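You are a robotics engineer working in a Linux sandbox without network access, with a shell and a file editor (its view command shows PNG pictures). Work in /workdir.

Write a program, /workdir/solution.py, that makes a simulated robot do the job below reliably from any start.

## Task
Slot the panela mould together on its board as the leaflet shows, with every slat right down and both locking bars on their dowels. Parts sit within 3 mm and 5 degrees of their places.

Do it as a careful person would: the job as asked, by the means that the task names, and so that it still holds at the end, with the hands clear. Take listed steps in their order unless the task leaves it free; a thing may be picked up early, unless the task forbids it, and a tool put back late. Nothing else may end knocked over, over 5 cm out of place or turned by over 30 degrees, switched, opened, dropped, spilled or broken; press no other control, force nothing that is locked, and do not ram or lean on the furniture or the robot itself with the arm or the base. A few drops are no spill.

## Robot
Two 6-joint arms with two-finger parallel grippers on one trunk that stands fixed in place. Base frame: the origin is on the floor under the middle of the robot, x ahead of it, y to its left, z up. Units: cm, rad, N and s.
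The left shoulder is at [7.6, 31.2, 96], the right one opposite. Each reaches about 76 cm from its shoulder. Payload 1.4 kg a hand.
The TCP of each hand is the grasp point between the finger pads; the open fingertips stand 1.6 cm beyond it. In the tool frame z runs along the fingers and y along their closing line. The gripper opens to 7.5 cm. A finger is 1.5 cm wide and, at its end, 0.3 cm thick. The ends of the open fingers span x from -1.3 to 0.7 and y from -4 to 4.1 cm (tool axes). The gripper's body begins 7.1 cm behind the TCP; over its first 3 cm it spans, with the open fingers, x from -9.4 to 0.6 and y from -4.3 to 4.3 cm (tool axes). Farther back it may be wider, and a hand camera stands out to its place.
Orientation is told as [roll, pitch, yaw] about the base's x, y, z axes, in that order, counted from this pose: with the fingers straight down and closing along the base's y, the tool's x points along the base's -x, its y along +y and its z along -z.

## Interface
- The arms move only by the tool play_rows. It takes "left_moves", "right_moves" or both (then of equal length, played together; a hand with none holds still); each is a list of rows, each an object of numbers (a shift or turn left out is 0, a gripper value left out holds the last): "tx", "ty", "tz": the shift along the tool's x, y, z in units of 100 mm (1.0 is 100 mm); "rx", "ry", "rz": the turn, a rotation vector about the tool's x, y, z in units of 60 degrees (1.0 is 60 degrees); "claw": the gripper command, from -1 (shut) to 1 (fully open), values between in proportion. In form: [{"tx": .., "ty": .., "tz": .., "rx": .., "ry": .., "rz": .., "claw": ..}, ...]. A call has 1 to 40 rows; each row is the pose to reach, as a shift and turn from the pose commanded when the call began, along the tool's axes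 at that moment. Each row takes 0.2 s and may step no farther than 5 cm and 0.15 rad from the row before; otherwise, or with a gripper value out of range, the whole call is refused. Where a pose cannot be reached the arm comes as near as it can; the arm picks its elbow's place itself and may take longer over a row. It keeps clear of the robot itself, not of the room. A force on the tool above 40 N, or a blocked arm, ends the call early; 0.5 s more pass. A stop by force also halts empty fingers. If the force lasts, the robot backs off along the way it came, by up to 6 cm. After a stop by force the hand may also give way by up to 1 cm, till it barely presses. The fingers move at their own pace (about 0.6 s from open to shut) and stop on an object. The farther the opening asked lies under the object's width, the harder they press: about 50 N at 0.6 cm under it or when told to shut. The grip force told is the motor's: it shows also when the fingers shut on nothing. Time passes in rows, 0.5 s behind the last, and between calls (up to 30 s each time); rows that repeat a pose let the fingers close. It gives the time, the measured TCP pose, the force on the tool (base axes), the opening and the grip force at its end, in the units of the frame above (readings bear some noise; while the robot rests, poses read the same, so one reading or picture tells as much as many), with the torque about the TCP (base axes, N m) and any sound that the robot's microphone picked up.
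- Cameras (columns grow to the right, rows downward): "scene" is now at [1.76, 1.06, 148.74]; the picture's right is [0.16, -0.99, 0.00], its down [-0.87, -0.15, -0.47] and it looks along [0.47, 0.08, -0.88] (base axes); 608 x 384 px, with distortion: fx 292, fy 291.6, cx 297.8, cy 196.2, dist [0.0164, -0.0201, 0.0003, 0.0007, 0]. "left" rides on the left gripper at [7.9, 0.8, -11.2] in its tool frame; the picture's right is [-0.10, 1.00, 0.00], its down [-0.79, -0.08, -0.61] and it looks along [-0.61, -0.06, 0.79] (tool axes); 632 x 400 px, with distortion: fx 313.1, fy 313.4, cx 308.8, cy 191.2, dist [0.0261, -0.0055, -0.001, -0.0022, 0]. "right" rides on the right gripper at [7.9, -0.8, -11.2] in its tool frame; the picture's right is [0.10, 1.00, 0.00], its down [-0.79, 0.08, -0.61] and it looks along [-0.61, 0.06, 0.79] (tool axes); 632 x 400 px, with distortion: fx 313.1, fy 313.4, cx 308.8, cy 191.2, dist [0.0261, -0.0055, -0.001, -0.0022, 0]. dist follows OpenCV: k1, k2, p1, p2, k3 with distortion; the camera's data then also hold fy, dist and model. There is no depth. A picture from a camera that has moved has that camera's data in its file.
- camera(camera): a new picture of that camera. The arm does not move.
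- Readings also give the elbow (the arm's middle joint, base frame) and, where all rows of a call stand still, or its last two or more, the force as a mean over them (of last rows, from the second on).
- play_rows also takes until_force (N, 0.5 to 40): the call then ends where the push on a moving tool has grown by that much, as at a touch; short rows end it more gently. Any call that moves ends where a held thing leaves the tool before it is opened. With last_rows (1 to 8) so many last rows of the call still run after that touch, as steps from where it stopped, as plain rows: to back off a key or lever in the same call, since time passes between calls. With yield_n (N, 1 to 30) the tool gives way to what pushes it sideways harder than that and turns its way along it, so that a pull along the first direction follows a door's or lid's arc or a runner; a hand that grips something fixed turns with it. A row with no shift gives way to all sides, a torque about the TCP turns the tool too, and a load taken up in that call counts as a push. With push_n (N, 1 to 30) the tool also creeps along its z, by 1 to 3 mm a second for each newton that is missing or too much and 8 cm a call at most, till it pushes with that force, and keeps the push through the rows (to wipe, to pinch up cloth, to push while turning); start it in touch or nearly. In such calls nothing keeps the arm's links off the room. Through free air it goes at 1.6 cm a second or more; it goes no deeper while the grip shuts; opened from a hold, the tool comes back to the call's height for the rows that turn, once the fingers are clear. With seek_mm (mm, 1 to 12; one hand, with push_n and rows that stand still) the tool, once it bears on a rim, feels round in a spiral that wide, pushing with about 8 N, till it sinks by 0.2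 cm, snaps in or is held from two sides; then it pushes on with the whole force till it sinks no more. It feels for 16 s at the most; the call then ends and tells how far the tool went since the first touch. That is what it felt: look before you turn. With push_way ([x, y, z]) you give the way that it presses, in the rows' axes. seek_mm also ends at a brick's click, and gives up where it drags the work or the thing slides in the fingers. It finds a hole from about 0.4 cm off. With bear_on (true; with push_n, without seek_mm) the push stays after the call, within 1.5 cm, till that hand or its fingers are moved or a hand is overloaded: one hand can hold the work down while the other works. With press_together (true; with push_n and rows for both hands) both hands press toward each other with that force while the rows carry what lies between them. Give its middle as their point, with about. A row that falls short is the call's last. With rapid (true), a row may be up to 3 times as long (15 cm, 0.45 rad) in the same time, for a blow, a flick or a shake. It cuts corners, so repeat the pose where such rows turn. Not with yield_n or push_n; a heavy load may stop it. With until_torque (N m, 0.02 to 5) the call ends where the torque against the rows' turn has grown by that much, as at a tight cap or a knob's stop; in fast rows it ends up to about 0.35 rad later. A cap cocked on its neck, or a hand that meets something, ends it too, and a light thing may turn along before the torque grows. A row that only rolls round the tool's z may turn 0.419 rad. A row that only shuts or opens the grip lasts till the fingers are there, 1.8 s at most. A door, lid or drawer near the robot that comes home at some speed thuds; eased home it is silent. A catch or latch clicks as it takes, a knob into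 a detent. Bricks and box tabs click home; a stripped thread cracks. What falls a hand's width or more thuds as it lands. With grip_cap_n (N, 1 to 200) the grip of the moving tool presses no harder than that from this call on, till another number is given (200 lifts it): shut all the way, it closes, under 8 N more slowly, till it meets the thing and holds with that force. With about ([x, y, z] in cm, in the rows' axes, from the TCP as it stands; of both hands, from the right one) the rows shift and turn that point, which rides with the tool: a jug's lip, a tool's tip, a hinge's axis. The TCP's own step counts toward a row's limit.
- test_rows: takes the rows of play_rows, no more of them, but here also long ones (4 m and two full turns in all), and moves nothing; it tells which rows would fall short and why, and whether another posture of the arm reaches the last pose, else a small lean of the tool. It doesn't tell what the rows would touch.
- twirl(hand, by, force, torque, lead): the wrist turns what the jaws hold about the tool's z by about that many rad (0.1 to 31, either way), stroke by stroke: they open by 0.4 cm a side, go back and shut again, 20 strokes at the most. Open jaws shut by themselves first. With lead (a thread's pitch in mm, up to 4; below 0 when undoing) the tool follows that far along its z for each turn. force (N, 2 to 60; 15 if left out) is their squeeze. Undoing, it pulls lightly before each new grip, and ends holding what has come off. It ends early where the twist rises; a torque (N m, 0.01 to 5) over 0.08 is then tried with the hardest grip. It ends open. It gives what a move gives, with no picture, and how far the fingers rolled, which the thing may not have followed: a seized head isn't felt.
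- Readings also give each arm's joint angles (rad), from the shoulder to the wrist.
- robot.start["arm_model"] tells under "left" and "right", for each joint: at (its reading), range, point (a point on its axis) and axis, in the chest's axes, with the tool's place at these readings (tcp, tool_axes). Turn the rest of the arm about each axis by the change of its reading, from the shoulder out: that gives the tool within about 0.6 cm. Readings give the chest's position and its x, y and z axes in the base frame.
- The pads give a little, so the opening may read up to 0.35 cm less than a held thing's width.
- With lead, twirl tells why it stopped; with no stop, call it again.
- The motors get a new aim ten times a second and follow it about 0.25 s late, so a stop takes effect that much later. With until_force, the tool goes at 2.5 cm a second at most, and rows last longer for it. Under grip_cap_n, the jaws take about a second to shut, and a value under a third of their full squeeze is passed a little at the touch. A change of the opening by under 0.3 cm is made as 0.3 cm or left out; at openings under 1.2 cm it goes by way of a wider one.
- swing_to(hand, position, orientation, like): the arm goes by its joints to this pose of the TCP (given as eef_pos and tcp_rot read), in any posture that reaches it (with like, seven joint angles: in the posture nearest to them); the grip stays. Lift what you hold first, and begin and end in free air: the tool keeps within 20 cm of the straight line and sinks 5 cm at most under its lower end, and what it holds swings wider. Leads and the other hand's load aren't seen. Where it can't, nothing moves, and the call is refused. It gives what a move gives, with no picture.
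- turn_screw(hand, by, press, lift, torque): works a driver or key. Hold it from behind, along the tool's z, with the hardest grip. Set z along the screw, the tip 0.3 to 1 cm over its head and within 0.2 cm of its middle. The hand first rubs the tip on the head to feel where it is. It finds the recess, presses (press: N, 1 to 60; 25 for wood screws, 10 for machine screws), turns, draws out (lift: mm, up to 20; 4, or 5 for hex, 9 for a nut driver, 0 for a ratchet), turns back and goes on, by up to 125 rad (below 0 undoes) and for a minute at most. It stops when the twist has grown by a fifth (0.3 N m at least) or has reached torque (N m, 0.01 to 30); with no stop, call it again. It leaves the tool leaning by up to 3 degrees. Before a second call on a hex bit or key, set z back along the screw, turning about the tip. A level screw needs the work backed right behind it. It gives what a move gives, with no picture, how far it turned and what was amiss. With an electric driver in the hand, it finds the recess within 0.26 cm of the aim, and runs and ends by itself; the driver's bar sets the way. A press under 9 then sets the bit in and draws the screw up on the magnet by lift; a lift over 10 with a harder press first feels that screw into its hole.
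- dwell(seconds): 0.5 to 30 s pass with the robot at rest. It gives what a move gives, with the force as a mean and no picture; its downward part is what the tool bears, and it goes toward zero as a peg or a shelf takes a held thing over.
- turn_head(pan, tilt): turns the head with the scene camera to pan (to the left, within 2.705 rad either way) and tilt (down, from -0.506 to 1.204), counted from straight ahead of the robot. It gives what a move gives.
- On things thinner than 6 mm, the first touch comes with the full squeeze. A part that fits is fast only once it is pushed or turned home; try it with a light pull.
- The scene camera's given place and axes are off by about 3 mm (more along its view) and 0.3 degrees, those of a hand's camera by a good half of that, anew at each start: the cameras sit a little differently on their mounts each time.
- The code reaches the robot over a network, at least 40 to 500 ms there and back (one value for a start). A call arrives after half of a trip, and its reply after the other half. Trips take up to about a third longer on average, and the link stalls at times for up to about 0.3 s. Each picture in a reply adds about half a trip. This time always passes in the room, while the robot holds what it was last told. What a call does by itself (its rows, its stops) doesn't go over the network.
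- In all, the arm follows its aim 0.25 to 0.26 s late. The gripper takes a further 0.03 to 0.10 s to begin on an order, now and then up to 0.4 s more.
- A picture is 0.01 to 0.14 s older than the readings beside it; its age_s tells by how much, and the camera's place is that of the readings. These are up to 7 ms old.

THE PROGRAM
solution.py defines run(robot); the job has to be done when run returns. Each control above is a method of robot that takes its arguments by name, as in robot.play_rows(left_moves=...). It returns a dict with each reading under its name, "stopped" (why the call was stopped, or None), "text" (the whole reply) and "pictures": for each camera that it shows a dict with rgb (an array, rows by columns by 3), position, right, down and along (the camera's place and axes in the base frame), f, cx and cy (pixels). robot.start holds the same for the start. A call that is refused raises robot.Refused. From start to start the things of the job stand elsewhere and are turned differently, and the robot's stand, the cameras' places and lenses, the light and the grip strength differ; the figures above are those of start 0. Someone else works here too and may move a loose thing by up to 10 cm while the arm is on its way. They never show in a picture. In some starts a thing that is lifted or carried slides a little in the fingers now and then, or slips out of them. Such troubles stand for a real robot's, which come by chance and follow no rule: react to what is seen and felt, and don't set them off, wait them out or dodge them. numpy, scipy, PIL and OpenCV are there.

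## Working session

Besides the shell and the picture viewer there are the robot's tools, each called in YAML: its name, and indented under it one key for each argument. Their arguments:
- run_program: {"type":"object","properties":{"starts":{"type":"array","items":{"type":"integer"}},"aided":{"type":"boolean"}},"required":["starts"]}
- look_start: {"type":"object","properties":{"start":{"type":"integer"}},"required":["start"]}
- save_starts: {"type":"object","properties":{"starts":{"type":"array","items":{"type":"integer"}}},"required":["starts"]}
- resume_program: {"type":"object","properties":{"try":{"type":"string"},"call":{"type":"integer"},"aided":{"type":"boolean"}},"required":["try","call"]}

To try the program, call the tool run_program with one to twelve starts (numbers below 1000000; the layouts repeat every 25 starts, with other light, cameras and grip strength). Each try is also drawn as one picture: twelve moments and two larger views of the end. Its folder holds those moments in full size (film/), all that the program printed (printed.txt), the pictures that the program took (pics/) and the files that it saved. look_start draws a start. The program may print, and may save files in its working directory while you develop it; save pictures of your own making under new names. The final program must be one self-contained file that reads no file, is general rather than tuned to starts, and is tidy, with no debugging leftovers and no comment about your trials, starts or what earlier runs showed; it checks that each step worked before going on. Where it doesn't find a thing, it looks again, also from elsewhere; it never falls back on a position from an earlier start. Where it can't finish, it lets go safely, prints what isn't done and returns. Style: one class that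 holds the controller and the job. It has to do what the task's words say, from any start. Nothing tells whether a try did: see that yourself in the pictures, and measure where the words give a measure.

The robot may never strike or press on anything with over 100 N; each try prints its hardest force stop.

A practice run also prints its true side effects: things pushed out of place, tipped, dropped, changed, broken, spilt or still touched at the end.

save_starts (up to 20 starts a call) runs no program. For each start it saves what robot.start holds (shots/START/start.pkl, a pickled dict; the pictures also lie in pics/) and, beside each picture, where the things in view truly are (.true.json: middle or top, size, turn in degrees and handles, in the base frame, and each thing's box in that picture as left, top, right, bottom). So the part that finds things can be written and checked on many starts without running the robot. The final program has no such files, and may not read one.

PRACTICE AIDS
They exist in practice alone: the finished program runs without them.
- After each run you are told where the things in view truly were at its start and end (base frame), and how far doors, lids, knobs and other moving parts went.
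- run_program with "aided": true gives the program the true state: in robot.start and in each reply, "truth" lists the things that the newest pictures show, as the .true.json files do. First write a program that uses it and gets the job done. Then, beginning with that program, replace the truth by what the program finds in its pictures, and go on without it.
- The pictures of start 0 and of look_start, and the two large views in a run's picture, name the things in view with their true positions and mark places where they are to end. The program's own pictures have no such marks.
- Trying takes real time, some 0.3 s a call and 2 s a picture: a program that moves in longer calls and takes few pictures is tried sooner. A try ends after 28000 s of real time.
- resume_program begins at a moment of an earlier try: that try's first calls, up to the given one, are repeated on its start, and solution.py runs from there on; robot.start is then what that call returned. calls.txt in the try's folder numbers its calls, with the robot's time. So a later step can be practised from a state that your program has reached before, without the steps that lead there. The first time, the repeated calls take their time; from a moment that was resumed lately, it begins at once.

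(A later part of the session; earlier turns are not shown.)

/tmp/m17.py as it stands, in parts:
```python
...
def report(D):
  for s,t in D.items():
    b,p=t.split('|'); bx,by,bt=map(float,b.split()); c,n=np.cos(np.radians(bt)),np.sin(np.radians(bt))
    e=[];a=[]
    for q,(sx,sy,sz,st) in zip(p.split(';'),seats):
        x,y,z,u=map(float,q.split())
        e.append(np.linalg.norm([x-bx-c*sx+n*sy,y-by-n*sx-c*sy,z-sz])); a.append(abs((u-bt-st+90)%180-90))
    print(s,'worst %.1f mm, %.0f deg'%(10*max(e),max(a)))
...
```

run_program:
  starts: [300000,310101,320202,330303,340404,350505,360606,370707,380809,390910,401014,411116]

```text
start 300000: the program ran to its end; ended at 933 s after 565 calls; force stops 0; side effects: none; picture: runs/019_start300000/film.png
truly, at the start (base frame, cm): mould board middle [53.2, 9.4, 78.4], turned -89.0 degrees; long slat middle [53.8, 40.9, 77.3], turned 4.0 degrees; long slat middle [54.1, 36.4, 77.3], turned 4.0 degrees; long slat middle [54.5, 31.9, 77.3], turned 4.0 degrees; cross slat middle [54.8, -12.2, 77.3], turned 11.0 degrees; cross slat middle [55.7, -16.6, 77.3], turned 11.0 degrees; cross slat middle [56.6, -21.0, 77.3], turned 11.0 degrees; cross slat middle [57.5, -25.4, 77.3], turned 11.0 degrees; cross slat middle [58.4, -29.8, 77.3], turned 11.0 degrees; locking bar middle [53.1, 49.8, 76.8], turned 4.0 degrees; locking bar middle [53.4, 45.3, 76.8], turned 4.0 degrees; long slat rack middle [53.8, 40.9, 75.4], turned -86.0 degrees; cross slat rack middle [56.6, -21.0, 75.4], turned -79.0 degrees
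truly, at the end (base frame, cm): mould board middle [53.2, 9.4, 78.4], turned -89.0 degrees; long slat middle [59.4, 9.5, 78.3], turned -89.0 degrees; long slat middle [53.2, 9.4, 78.3], turned -89.0 degrees; long slat middle [47.0, 9.2, 78.3], turned -89.0 degrees; cross slat middle [53.0, 20.1, 78.3], turned 1.0 degrees; cross slat middle [53.1, 14.7, 78.3], turned 1.0 degrees; cross slat middle [53.2, 9.4, 78.3], turned 1.0 degrees; cross slat middle [53.3, 4.0, 78.3], turned 1.0 degrees; cross slat middle [53.5, -1.4, 78.3], turned 1.0 degrees; locking bar middle [53.0, 22.4, 81.0], turned 1.0 degrees; locking bar middle [53.4, -3.8, 81.0], turned 1.0 degrees; long slat rack middle [53.8, 40.9, 75.4], turned -86.0 degrees

start 310101: the program ran to its end; ended at 717 s after 412 calls; force stops 0; side effects: none; picture: runs/019_start310101/film.png
truly, at the start (base frame, cm): mould board middle [50.3, 7.7, 78.4], turned -80.0 degrees; long slat middle [56.1, 40.3, 77.3], turned -4.0 degrees; long slat middle [55.8, 35.8, 77.3], turned -4.0 degrees; long slat middle [55.5, 31.3, 77.3], turned -4.0 degrees; cross slat middle [50.3, -15.6, 77.3], turned -2.0 degrees; cross slat middle [50.2, -20.1, 77.3], turned -2.0 degrees; cross slat middle [50.1, -24.6, 77.3], turned -2.0 degrees; cross slat middle [49.9, -29.1, 77.3], turned -2.0 degrees; cross slat middle [49.8, -33.6, 77.3], turned -2.0 degrees; locking bar middle [56.7, 49.3, 76.8], turned -4.0 degrees; locking bar middle [56.4, 44.8, 76.8], turned -4.0 degrees; cross slat rack middle [50.1, -24.6, 75.4], turned -92.0 degrees; long slat rack middle [56.1, 40.3, 75.4], turned -94.0 degrees
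truly, at the end (base frame, cm): mould board middle [50.3, 7.7, 78.4], turned -80.0 degrees; long slat middle [56.4, 8.8, 78.3], turned -80.0 degrees; long slat middle [50.3, 7.7, 78.3], turned -80.0 degrees; long slat middle [44.2, 6.6, 78.3], turned -80.0 degrees; cross slat middle [48.4, 18.3, 78.3], turned 10.0 degrees; cross slat middle [49.3, 13.0, 78.3], turned 10.0 degrees; cross slat middle [50.2, 7.7, 78.3], turned 10.0 degrees; cross slat middle [51.2, 2.3, 78.3], turned 10.0 degrees; cross slat middle [52.1, -2.9, 78.3], turned 10.0 degrees; locking bar middle [48.0, 20.5, 81.0], turned 10.0 degrees; locking bar middle [52.6, -5.3, 81.0], turned 10.0 degrees; long slat rack middle [56.1, 40.3, 75.4], turned -94.0 degrees; cross slat rack middle [50.1, -24.6, 75.4], turned -92.0 degrees

start 320202: the program ran to its end; ended at 862 s after 542 calls; force stops 0; side effects: none; picture: runs/019_start320202/film.png
truly, at the start (base frame, cm): mould board middle [53.0, 8.3, 78.4], turned -90.0 degrees; long slat middle [52.5, 38.9, 77.3], turned 5.0 degrees; long slat middle [52.8, 34.4, 77.3], turned 5.0 degrees; long slat middle [53.2, 29.9, 77.3], turned 5.0 degrees; cross slat middle [52.8, -14.3, 77.3], turned -4.0 degrees; cross slat middle [52.5, -18.8, 77.3], turned -4.0 degrees; cross slat middle [52.1, -23.3, 77.3], turned -4.0 degrees; cross slat middle [51.8, -27.8, 77.3], turned -4.0 degrees; cross slat middle [51.4, -32.3, 77.3], turned -4.0 degrees; locking bar middle [51.7, 47.8, 76.8], turned 5.0 degrees; locking bar middle [52.1, 43.3, 76.8], turned 5.0 degrees; long slat rack middle [52.5, 38.9, 75.4], turned -85.0 degrees; cross slat rack middle [52.1, -23.3, 75.4], turned -94.0 degrees
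truly, at the end (base frame, cm): mould board middle [53.0, 8.3, 78.4], turned -90.0 degrees; long slat middle [59.2, 8.4, 78.3], turned -90.0 degrees; long slat middle [53.0, 8.3, 78.3], turned -90.0 degrees; long slat middle [46.8, 8.2, 78.3], turned -90.0 degrees; cross slat middle [52.9, 19.1, 78.3], turned 0.0 degrees; cross slat middle [53.0, 13.7, 78.3], turned 0.0 degrees; cross slat middle [53.0, 8.3, 78.3], turned 0.0 degrees; cross slat middle [53.0, 2.9, 78.3], turned 1.0 degrees; cross slat middle [53.0, -2.4, 78.3], turned 1.0 degrees; locking bar middle [53.0, 21.3, 81.0], turned -180.0 degrees; locking bar middle [53.1, -4.9, 81.0], turned 1.0 degrees; long slat rack middle [52.5, 38.8, 75.4], turned -85.0 degrees; cross slat rack middle [52.1, -23.2, 75.4], turned -94.0 degrees
Setback: a locking bar slipped out of the fingers

start 330303: the program ran to its end; ended at 817 s after 544 calls; force stops 0; side effects: none; picture: runs/019_start330303/film.png
truly, at the start (base frame, cm): mould board middle [56.7, 7.6, 78.4], turned -84.0 degrees; long slat middle [54.9, 42.1, 77.3], turned 20.0 degrees; long slat middle [56.5, 37.8, 77.3], turned 20.0 degrees; long slat middle [58.0, 33.6, 77.3], turned 20.0 degrees; cross slat middle [50.6, -16.9, 77.3], turned 9.0 degrees; cross slat middle [51.3, -21.3, 77.3], turned 9.0 degrees; cross slat middle [52.0, -25.8, 77.3], turned 9.0 degrees; cross slat middle [52.7, -30.2, 77.3], turned 9.0 degrees; cross slat middle [53.4, -34.7, 77.3], turned 9.0 degrees; locking bar middle [51.9, 50.5, 76.8], turned 20.0 degrees; locking bar middle [53.4, 46.3, 76.8], turned 20.0 degrees; long slat rack middle [54.9, 42.1, 75.4], turned -70.0 degrees; cross slat rack middle [52.0, -25.8, 75.4],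 turned -81.0 degrees
truly, at the end (base frame, cm): mould board middle [56.9, 7.5, 78.4], turned -84.0 degrees; long slat middle [63.1, 8.2, 78.3], turned 96.0 degrees; long slat middle [57.0, 7.4, 78.3], turned 96.0 degrees; long slat middle [50.8, 6.7, 78.3], turned 96.0 degrees; cross slat middle [55.8, 18.2, 78.3], turned 7.0 degrees; cross slat middle [56.4, 12.8, 78.3], turned 6.0 degrees; cross slat middle [57.0, 7.5, 78.3], turned 7.0 degrees; cross slat middle [57.5, 2.1, 78.3], turned 7.0 degrees; cross slat middle [58.1, -3.3, 78.3], turned 6.0 degrees; locking bar middle [55.5, 20.4, 81.0], turned 6.0 degrees; locking bar middle [58.4, -5.5, 81.0], turned 7.0 degrees; long slat rack middle [54.9, 42.1, 75.4], turned -70.0 degrees; cross slat rack middle [51.9, -25.5, 75.4], turned -82.0 degrees

start 340404: the program ran to its end; ended at 803 s after 500 calls; force stops 0; side effects: none; picture: runs/019_start340404/film.png
truly, at the start (base frame, cm): mould board middle [55.6, 7.0, 78.4], turned -90.0 degrees; long slat middle [55.3, 40.1, 77.3], turned 7.0 degrees; long slat middle [55.8, 35.6, 77.3], turned 7.0 degrees; long slat middle [56.4, 31.1, 77.3], turned 7.0 degrees; cross slat middle [57.6, -15.4, 77.3], turned -3.0 degrees; cross slat middle [57.3, -19.9, 77.3], turned -3.0 degrees; cross slat middle [57.1, -24.4, 77.3], turned -3.0 degrees; cross slat middle [56.8, -28.9, 77.3], turned -3.0 degrees; cross slat middle [56.6, -33.4, 77.3], turned -3.0 degrees; locking bar middle [54.2, 49.0, 76.8], turned 7.0 degrees; locking bar middle [54.7, 44.5, 76.8], turned 7.0 degrees; long slat rack middle [55.3, 40.1, 75.4], turned -83.0 degrees; cross slat rack middle [57.1, -24.4, 75.4], turned -93.0 degrees
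truly, at the end (base frame, cm): mould board middle [55.6, 7.0, 78.4], turned -90.0 degrees; long slat middle [61.7, 7.1, 78.3], turned -90.0 degrees; long slat middle [55.5, 7.0, 78.3], turned -90.0 degrees; long slat middle [49.3, 7.0, 78.3], turned 90.0 degrees; cross slat middle [55.5, 17.8, 78.3], turned 0.0 degrees; cross slat middle [55.5, 12.4, 78.3], turned 0.0 degrees; cross slat middle [55.5, 7.0, 78.3], turned 0.0 degrees; cross slat middle [55.5, 1.6, 78.3], turned 1.0 degrees; cross slat middle [55.6, -3.8, 78.3], turned 1.0 degrees; locking bar middle [55.5, 20.0, 81.0], turned 0.0 degrees; locking bar middle [55.6, -6.2, 81.0], turned 0.0 degrees; long slat rack middle [55.3, 40.1, 75.4], turned -83.0 degrees; cross slat rack middle [57.1, -24.4, 75.4], turned -93.0 degrees

start 350505: the program ran to its end; ended at 819 s after 503 calls; force stops 0; side effects: none; picture: runs/019_start350505/film.png
truly, at the start (base frame, cm): mould board middle [56.9, 9.2, 78.4], turned -88.0 degrees; long slat middle [54.5, 41.8, 77.3], turned -10.0 degrees; long slat middle [53.7, 37.4, 77.3], turned -10.0 degrees; long slat middle [52.9, 32.9, 77.3], turned -10.0 degrees; cross slat middle [49.7, -16.8, 77.3], turned 11.0 degrees; cross slat middle [50.5, -21.2, 77.3], turned 11.0 degrees; cross slat middle [51.4, -25.6, 77.3], turned 11.0 degrees; cross slat middle [52.3, -30.0, 77.3], turned 11.0 degrees; cross slat middle [53.2, -34.4, 77.3], turned 11.0 degrees; locking bar middle [56.1, 50.7, 76.8], turned -10.0 degrees; locking bar middle [55.3, 46.2, 76.8], turned -10.0 degrees; long slat rack middle [54.5, 41.8, 75.4], turned -100.0 degrees; cross slat rack middle [51.4, -25.6, 75.4], turned -79.0 degrees
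truly, at the end (base frame, cm): mould board middle [56.9, 9.2, 78.4], turned -88.0 degrees; long slat middle [63.0, 9.5, 78.3], turned -88.0 degrees; long slat middle [56.9, 9.2, 78.3], turned -88.0 degrees; long slat middle [50.7, 9.0, 78.3], turned -88.0 degrees; cross slat middle [56.4, 20.0, 78.3], turned 2.0 degrees; cross slat middle [56.6, 14.6, 78.3], turned 2.0 degrees; cross slat middle [56.9, 9.2, 78.3], turned 2.0 degrees; cross slat middle [57.1, 3.8, 78.3], turned 2.0 degrees; cross slat middle [57.4, -1.6, 78.3], turned 2.0 degrees; locking bar middle [56.4, 22.3, 81.0], turned 2.0 degrees; locking bar middle [57.4, -3.9, 81.0], turned 3.0 degrees; long slat rack middle [54.5, 41.8, 75.4], turned -100.0 degrees; cross slat rack middle [51.4, -25.6, 75.4], turned -79.0 degrees

start 360606: the program ran to its end; ended at 753 s after 498 calls; force stops 0; side effects: none; picture: runs/019_start360606/film.png
truly, at the start (base frame, cm): mould board middle [56.9, 9.2, 78.4], turned -88.0 degrees; long slat middle [52.5, 40.4, 77.3], turned 3.0 degrees; long slat middle [52.8, 35.9, 77.3], turned 3.0 degrees; long slat middle [53.1, 31.4, 77.3], turned 3.0 degrees; cross slat middle [51.1, -14.3, 77.3], turned -9.0 degrees; cross slat middle [50.4, -18.8, 77.3], turned -9.0 degrees; cross slat middle [49.7, -23.2, 77.3], turned -9.0 degrees; cross slat middle [48.9, -27.6, 77.3], turned -9.0 degrees; cross slat middle [48.2, -32.1, 77.3], turned -9.0 degrees; locking bar middle [52.0, 49.4, 76.8], turned 3.0 degrees; locking bar middle [52.2, 44.9, 76.8], turned 3.0 degrees; long slat rack middle [52.5, 40.4, 75.4], turned -87.0 degrees; cross slat rack middle [49.7, -23.2, 75.4], turned -99.0 degrees
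truly, at the end (base frame, cm): mould board middle [57.0, 9.1, 78.4], turned -88.0 degrees; long slat middle [63.1, 9.4, 78.3], turned -88.0 degrees; long slat middle [56.9, 9.2, 78.3], turned -88.0 degrees; long slat middle [50.7, 8.9, 78.3], turned -88.0 degrees; cross slat middle [56.5, 19.9, 78.3], turned 2.0 degrees; cross slat middle [56.7, 14.5, 78.3], turned 3.0 degrees; cross slat middle [56.9, 9.2, 78.3], turned 3.0 degrees; cross slat middle [57.1, 3.8, 78.3], turned 3.0 degrees; cross slat middle [57.4, -1.6, 78.3], turned 3.0 degrees; locking bar middle [56.5, 22.2, 81.0], turned 3.0 degrees; locking bar middle [57.5, -4.0, 81.0], turned 3.0 degrees; long slat rack middle [52.5, 40.4, 75.4], turned -87.0 degrees; cross slat rack middle [49.6, -23.2, 75.4], turned -99.0 degrees

start 370707: the program ran to its end; ended at 839 s after 533 calls; force stops 0; side effects: none; picture: runs/019_start370707/film.png
truly, at the start (base frame, cm): mould board middle [56.4, 7.9, 78.4], turned -90.0 degrees; long slat middle [55.2, 39.0, 77.3], turned -7.0 degrees; long slat middle [54.6, 34.6, 77.3], turned -7.0 degrees; long slat middle [54.1, 30.1, 77.3], turned -7.0 degrees; cross slat middle [53.0, -16.5, 77.3], turned 2.0 degrees; cross slat middle [53.2, -21.0, 77.3], turned 2.0 degrees; cross slat middle [53.4, -25.5, 77.3], turned 2.0 degrees; cross slat middle [53.6, -30.0, 77.3], turned 2.0 degrees; cross slat middle [53.7, -34.5, 77.3], turned 2.0 degrees; locking bar middle [56.2, 48.0, 76.8], turned -7.0 degrees; locking bar middle [55.7, 43.5, 76.8], turned -7.0 degrees; cross slat rack middle [53.4, -25.5, 75.4], turned -88.0 degrees; long slat rack middle [55.2, 39.0, 75.4], turned -97.0 degrees
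truly, at the end (base frame, cm): mould board middle [56.4, 7.9, 78.4], turned -90.0 degrees; long slat middle [62.6, 7.9, 78.3], turned -90.0 degrees; long slat middle [56.4, 7.9, 78.3], turned -90.0 degrees; long slat middle [50.2, 7.9, 78.3], turned -90.0 degrees; cross slat middle [56.5, 18.7, 78.3], turned 0.0 degrees; cross slat middle [56.5, 13.3, 78.3], turned 0.0 degrees; cross slat middle [56.4, 7.9, 78.3], turned 0.0 degrees; cross slat middle [56.4, 2.6, 78.3], turned 0.0 degrees; cross slat middle [56.4, -2.8, 78.3], turned 0.0 degrees; locking bar middle [56.5, 20.9, 81.0], turned 0.0 degrees; locking bar middle [56.4, -5.2, 81.0], turned 0.0 degrees; long slat rack middle [55.2, 39.0, 75.4], turned -97.0 degrees; cross slat rack middle [53.4, -25.5, 75.4], turned -88.0 degrees

start 380809: the program ran to its end; ended at 864 s after 461 calls; force stops 0; side effects: none; picture: runs/019_start380809/film.png
truly, at the start (base frame, cm): mould board middle [53.0, 9.0, 78.4], turned -87.0 degrees; long slat middle [57.1, 40.5, 77.3], turned 1.0 degrees; long slat middle [57.2, 36.0, 77.3], turned 1.0 degrees; long slat middle [57.3, 31.5, 77.3], turned 1.0 degrees; cross slat middle [54.4, -12.6, 77.3], turned 0.0 degrees; cross slat middle [54.4, -17.1, 77.3], turned 0.0 degrees; cross slat middle [54.4, -21.6, 77.3], turned 0.0 degrees; cross slat middle [54.4, -26.1, 77.3], turned 0.0 degrees; cross slat middle [54.4, -30.6, 77.3], turned 0.0 degrees; locking bar middle [56.9, 49.5, 76.8], turned 1.0 degrees; locking bar middle [57.0, 45.0, 76.8], turned 1.0 degrees; cross slat rack middle [54.4, -21.6, 75.4], turned -90.0 degrees; long slat rack middle [57.1, 40.5, 75.4], turned -89.0 degrees
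truly, at the end (base frame, cm): mould board middle [53.0, 9.0, 78.4], turned -87.0 degrees; long slat middle [59.2, 9.4, 78.3], turned -87.0 degrees; long slat middle [53.0, 9.0, 78.3], turned -87.0 degrees; long slat middle [46.8, 8.7, 78.3], turned 93.0 degrees; cross slat middle [52.4, 19.7, 78.3], turned 3.0 degrees; cross slat middle [52.7, 14.4, 78.3], turned 3.0 degrees; cross slat middle [53.0, 9.0, 78.3], turned 3.0 degrees; cross slat middle [53.3, 3.6, 78.3], turned 4.0 degrees; cross slat middle [53.7, -1.7, 78.3], turned 3.0 degrees; locking bar middle [52.2, 22.1, 81.0], turned 3.0 degrees; locking bar middle [53.7, -4.2, 81.0], turned 3.0 degrees; long slat rack middle [57.1, 40.5, 75.4], turned -89.0 degrees; cross slat rack middle [54.4, -21.6, 75.4], turned -90.0 degrees

start 390910: the program ran to its end; ended at 910 s after 489 calls; force stops 0; side effects: none; picture: runs/019_start390910/film.png
truly, at the start (base frame, cm): mould board middle [56.1, 9.0, 78.4], turned -90.0 degrees; long slat middle [55.8, 42.2, 77.3], turned 14.0 degrees; long slat middle [56.9, 37.8, 77.3], turned 14.0 degrees; long slat middle [57.9, 33.4, 77.3], turned 14.0 degrees; cross slat middle [55.1, -14.6, 77.3], turned -3.0 degrees; cross slat middle [54.9, -19.1, 77.3], turned -3.0 degrees; cross slat middle [54.6, -23.6, 77.3], turned -3.0 degrees; cross slat middle [54.3, -28.1, 77.3], turned -3.0 degrees; cross slat middle [54.1, -32.6, 77.3], turned -3.0 degrees; locking bar middle [53.6, 50.9, 76.8], turned 14.0 degrees; locking bar middle [54.7, 46.5, 76.8], turned 14.0 degrees; long slat rack middle [55.8, 42.2, 75.4], turned -76.0 degrees; cross slat rack middle [54.6, -23.6, 75.4], turned -93.0 degrees
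truly, at the end (base frame, cm): mould board middle [56.1, 9.0, 78.4], turned -90.0 degrees; long slat middle [62.3, 9.0, 78.3], turned -90.0 degrees; long slat middle [56.1, 8.9, 78.3], turned -90.0 degrees; long slat middle [49.9, 8.9, 78.3], turned 90.0 degrees; cross slat middle [56.1, 19.7, 78.3], turned 0.0 degrees; cross slat middle [56.1, 14.3, 78.3], turned 0.0 degrees; cross slat middle [56.1, 9.0, 78.3], turned 1.0 degrees; cross slat middle [56.1, 3.6, 78.3], turned 1.0 degrees; cross slat middle [56.1, -1.8, 78.3], turned 1.0 degrees; locking bar middle [56.1, 22.0, 81.0], turned 0.0 degrees; locking bar middle [56.2, -4.2, 81.0], turned 1.0 degrees; long slat rack middle [55.8, 42.2, 75.4], turned -76.0 degrees; cross slat rack middle [54.6, -23.6, 75.4], turned -93.0 degrees
Setback: a cross slat slipped out of the fingers

start 401014: the program ran to its end; ended at 830 s after 538 calls; force stops 0; side effects: none; picture: runs/019_start401014/film.png
truly, at the start (base frame, cm): mould board middle [56.1, 8.3, 78.4], turned -85.0 degrees; long slat middle [57.5, 41.9, 77.3], turned -4.0 degrees; long slat middle [57.2, 37.4, 77.3], turned -4.0 degrees; long slat middle [56.8, 32.9, 77.3], turned -4.0 degrees; cross slat middle [52.1, -14.4, 77.3], turned 13.0 degrees; cross slat middle [53.1, -18.8, 77.3], turned 13.0 degrees; cross slat middle [54.1, -23.2, 77.3], turned 13.0 degrees; cross slat middle [55.1, -27.6, 77.3], turned 13.0 degrees; cross slat middle [56.1, -32.0, 77.3], turned 13.0 degrees; locking bar middle [58.1, 50.9, 76.8], turned -4.0 degrees; locking bar middle [57.8, 46.4, 76.8], turned -4.0 degrees; long slat rack middle [57.5, 41.9, 75.4], turned -94.0 degrees; cross slat rack middle [54.1, -23.2, 75.4],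 turned -77.0 degrees
truly, at the end (base frame, cm): mould board middle [56.1, 8.3, 78.4], turned -85.0 degrees; long slat middle [62.2, 8.9, 78.3], turned -85.0 degrees; long slat middle [56.0, 8.3, 78.3], turned -85.0 degrees; long slat middle [49.9, 7.7, 78.3], turned -85.0 degrees; cross slat middle [55.0, 19.0, 78.3], turned 6.0 degrees; cross slat middle [55.5, 13.6, 78.3], turned 5.0 degrees; cross slat middle [56.0, 8.3, 78.3], turned 6.0 degrees; cross slat middle [56.5, 2.9, 78.3], turned 6.0 degrees; cross slat middle [57.0, -2.4, 78.3], turned 6.0 degrees; locking bar middle [54.8, 21.3, 81.0], turned 6.0 degrees; locking bar middle [57.3, -4.8, 81.0], turned 5.0 degrees; long slat rack middle [57.5, 41.9, 75.4], turned -94.0 degrees; cross slat rack middle [54.1, -23.2, 75.4], turned -77.0 degrees

start 411116: the program ran to its end; ended at 824 s after 525 calls; force stops 0; side effects: none; picture: runs/019_start411116/film.png
truly, at the start (base frame, cm): mould board middle [58.3, 7.9, 78.4], turned -90.0 degrees; long slat middle [52.4, 41.5, 77.3], turned 5.0 degrees; long slat middle [52.8, 37.0, 77.3], turned 5.0 degrees; long slat middle [53.2, 32.6, 77.3], turned 5.0 degrees; cross slat middle [53.6, -16.2, 77.3], turned 7.0 degrees; cross slat middle [54.1, -20.7, 77.3], turned 7.0 degrees; cross slat middle [54.6, -25.2, 77.3], turned 7.0 degrees; cross slat middle [55.1, -29.6, 77.3], turned 7.0 degrees; cross slat middle [55.6, -34.1, 77.3], turned 7.0 degrees; locking bar middle [51.6, 50.5, 76.8], turned 5.0 degrees; locking bar middle [52.0, 46.0, 76.8], turned 5.0 degrees; long slat rack middle [52.4, 41.5, 75.4], turned -85.0 degrees; cross slat rack middle [54.6, -25.2, 75.4], turned -83.0 degrees
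truly, at the end (base frame, cm): mould board middle [58.3, 7.9, 78.4], turned -90.0 degrees; long slat middle [64.4, 8.0, 78.3], turned -90.0 degrees; long slat middle [58.2, 7.9, 78.3], turned -90.0 degrees; long slat middle [52.1, 7.9, 78.3], turned -90.0 degrees; cross slat middle [58.2, 18.7, 78.3], turned 0.0 degrees; cross slat middle [58.2, 13.3, 78.3], turned 0.0 degrees; cross slat middle [58.3, 7.9, 78.3], turned 0.0 degrees; cross slat middle [58.3, 2.6, 78.3], turned 0.0 degrees; cross slat middle [58.3, -2.9, 78.3], turned 0.0 degrees; locking bar middle [58.3, 21.0, 81.0], turned 0.0 degrees; locking bar middle [58.4, -5.3, 81.0], turned 0.0 degrees; long slat rack middle [52.4, 41.5, 75.4], turned -85.0 degrees; cross slat rack middle [54.6, -25.2, 75.4], turned -83.0 degrees
```

```bash
cd /tmp && cat > m19.py <<'P'
from m17 import report
report({
300000:"53.2 9.4 -89|59.4 9.5 78.3 -89;53.2 9.4 78.3 -89;47.0 9.2 78.3 -89;53.0 20.1 78.3 1;53.1 14.7 78.3 1;53.2 9.4 78.3 1;53.3 4.0 78.3 1;53.5 -1.4 78.3 1;53.0 22.4 81.0 1;53.4 -3.8 81.0 1",
310101:"50.3 7.7 -80|56.4 8.8 78.3 -80;50.3 7.7 78.3 -80;44.2 6.6 78.3 -80;48.4 18.3 78.3 10;49.3 13.0 78.3 10;50.2 7.7 78.3 10;51.2 2.3 78.3 10;52.1 -2.9 78.3 10;48.0 20.5 81.0 10;52.6 -5.3 81.0 10",
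320202:"53.0 8.3 -90|59.2 8.4 78.3 -90;53.0 8.3 78.3 -90;46.8 8.2 78.3 -90;52.9 19.1 78.3 0;53.0 13.7 78.3 0;53.0 8.3 78.3 0;53.0 2.9 78.3 1;53.0 -2.4 78.3 1;53.0 21.3 81.0 -180;53.1 -4.9 81.0 1",
330303:"56.9 7.5 -84|63.1 8.2 78.3 96;57.0 7.4 78.3 96;50.8 6.7 78.3 96;55.8 18.2 78.3 7;56.4 12.8 78.3 6;57.0 7.5 78.3 7;57.5 2.1 78.3 7;58.1 -3.3 78.3 6;55.5 20.4 81.0 6;58.4 -5.5 81.0 7",
340404:"55.6 7.0 -90|61.7 7.1 78.3 -90;55.5 7.0 78.3 -90;49.3 7.0 78.3 90;55.5 17.8 78.3 0;55.5 12.4 78.3 0;55.5 7.0 78.3 0;55.5 1.6 78.3 1;55.6 -3.8 78.3 1;55.5 20.0 81.0 0;55.6 -6.2 81.0 0",
350505:"56.9 9.2 -88|63.0 9.5 78.3 -88;56.9 9.2 78.3 -88;50.7 9.0 78.3 -88;56.4 20.0 78.3 2;56.6 14.6 78.3 2;56.9 9.2 78.3 2;57.1 3.8 78.3 2;57.4 -1.6 78.3 2;56.4 22.3 81.0 2;57.4 -3.9 81.0 3",
360606:"57.0 9.1 -88|63.1 9.4 78.3 -88;56.9 9.2 78.3 -88;50.7 8.9 78.3 -88;56.5 19.9 78.3 2;56.7 14.5 78.3 3;56.9 9.2 78.3 3;57.1 3.8 78.3 3;57.4 -1.6 78.3 3;56.5 22.2 81.0 3;57.5 -4.0 81.0 3",
370707:"56.4 7.9 -90|62.6 7.9 78.3 -90;56.4 7.9 78.3 -90;50.2 7.9 78.3 -90;56.5 18.7 78.3 0;56.5 13.3 78.3 0;56.4 7.9 78.3 0;56.4 2.6 78.3 0;56.4 -2.8 78.3 0;56.5 20.9 81.0 0;56.4 -5.2 81.0 0",
380809:"53.0 9.0 -87|59.2 9.4 78.3 -87;53.0 9.0 78.3 -87;46.8 8.7 78.3 93;52.4 19.7 78.3 3;52.7 14.4 78.3 3;53.0 9.0 78.3 3;53.3 3.6 78.3 4;53.7 -1.7 78.3 3;52.2 22.1 81.0 3;53.7 -4.2 81.0 3",
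390910:"56.1 9.0 -90|62.3 9.0 78.3 -90;56.1 8.9 78.3 -90;49.9 8.9 78.3 90;56.1 19.7 78.3 0;56.1 14.3 78.3 0;56.1 9.0 78.3 1;56.1 3.6 78.3 1;56.1 -1.8 78.3 1;56.1 22.0 81.0 0;56.2 -4.2 81.0 1",
401014:"56.1 8.3 -85|62.2 8.9 78.3 -85;56.0 8.3 78.3 -85;49.9 7.7 78.3 -85;55.0 19.0 78.3 6;55.5 13.6 78.3 5;56.0 8.3 78.3 6;56.5 2.9 78.3 6;57.0 -2.4 78.3 6;54.8 21.3 81.0 6;57.3 -4.8 81.0 5",
411116:"58.3 7.9 -90|64.4 8.0 78.3 -90;58.2 7.9 78.3 -90;52.1 7.9 78.3 -90;58.2 18.7 78.3 0;58.2 13.3 78.3 0;58.3 7.9 78.3 0;58.3 2.6 78.3 0;58.3 -2.9 78.3 0;58.3 21.0 81.0 0;58.4 -5.3 81.0 0"})
P
python3 m19.py; cd /workdir; cmp solution.py runs/019_start411116/solution.py && echo "solution.py is the tested file"; grep -H . runs/019_*/printed.txt
```

```text
300000 worst 1.1 mm, 0 deg
310101 worst 1.0 mm, 0 deg
320202 worst 1.4 mm, 1 deg
330303 worst 1.7 mm, 1 deg
340404 worst 1.4 mm, 1 deg
350505 worst 1.3 mm, 1 deg
360606 worst 1.4 mm, 1 deg
370707 worst 1.4 mm, 0 deg
380809 worst 1.6 mm, 1 deg
390910 worst 1.4 mm, 1 deg
401014 worst 1.7 mm, 1 deg
411116 worst 1.4 mm, 0 deg
solution.py is the tested file
runs/019_start320202/printed.txt:Setback: a locking bar slipped out of the fingers
runs/019_start390910/printed.txt:Setback: a cross slat slipped out of the fingers
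```

View /workdir/runs/019_start300000/film.png

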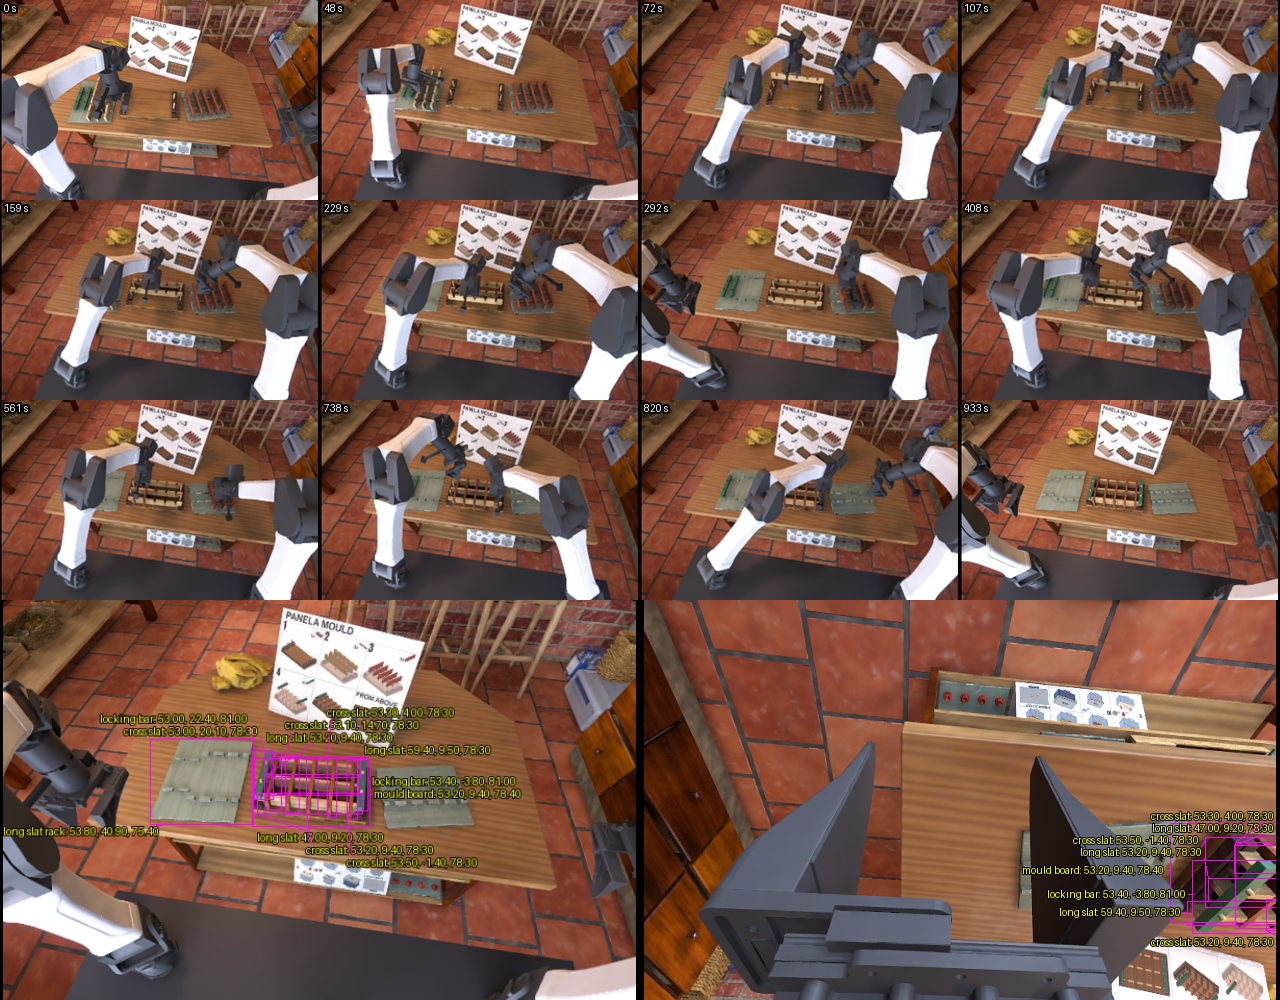

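View /workdir/runs/019_start320202/film.png

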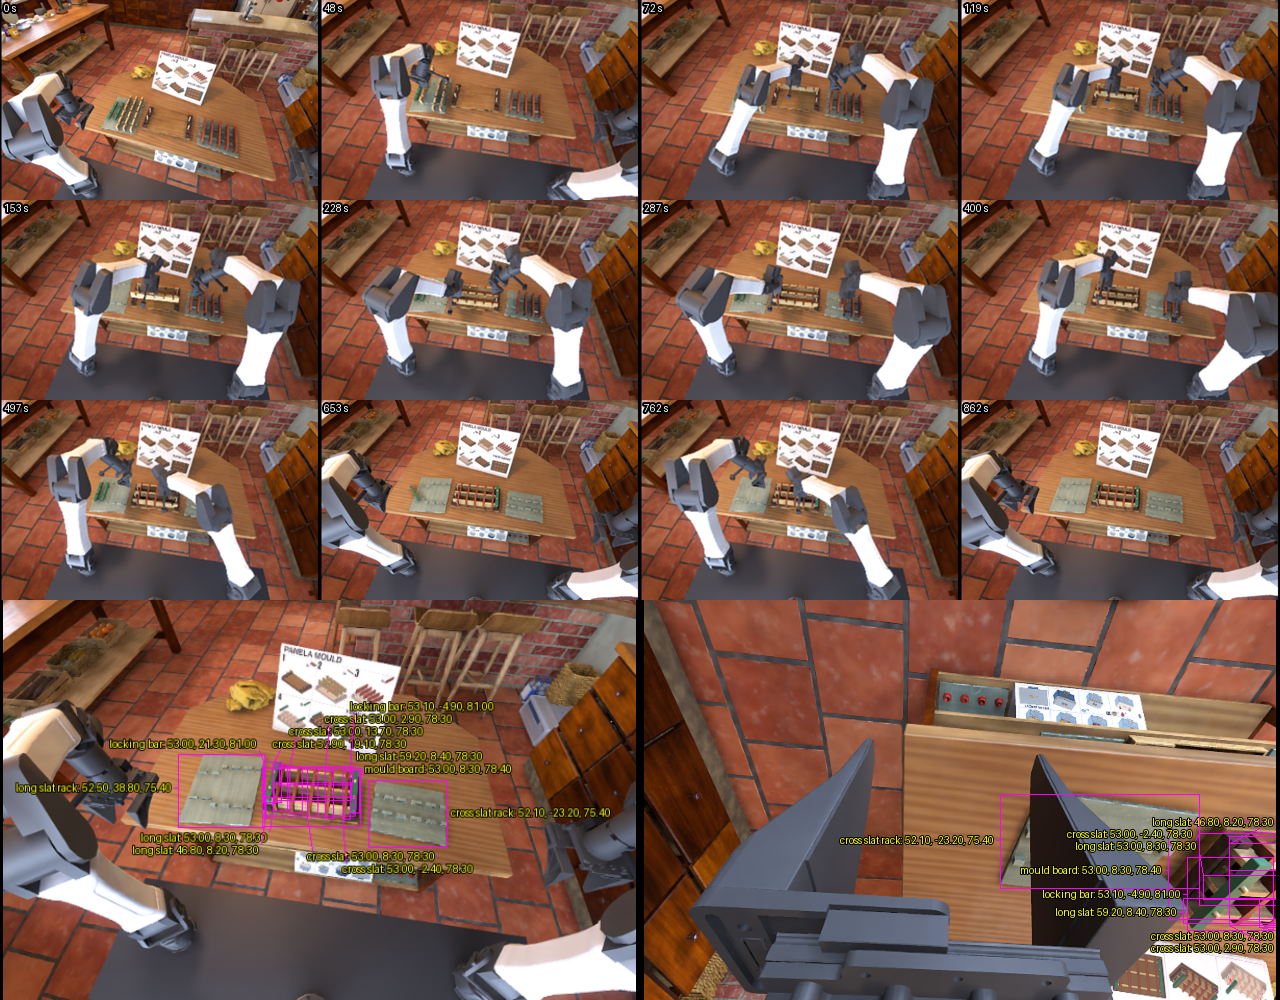

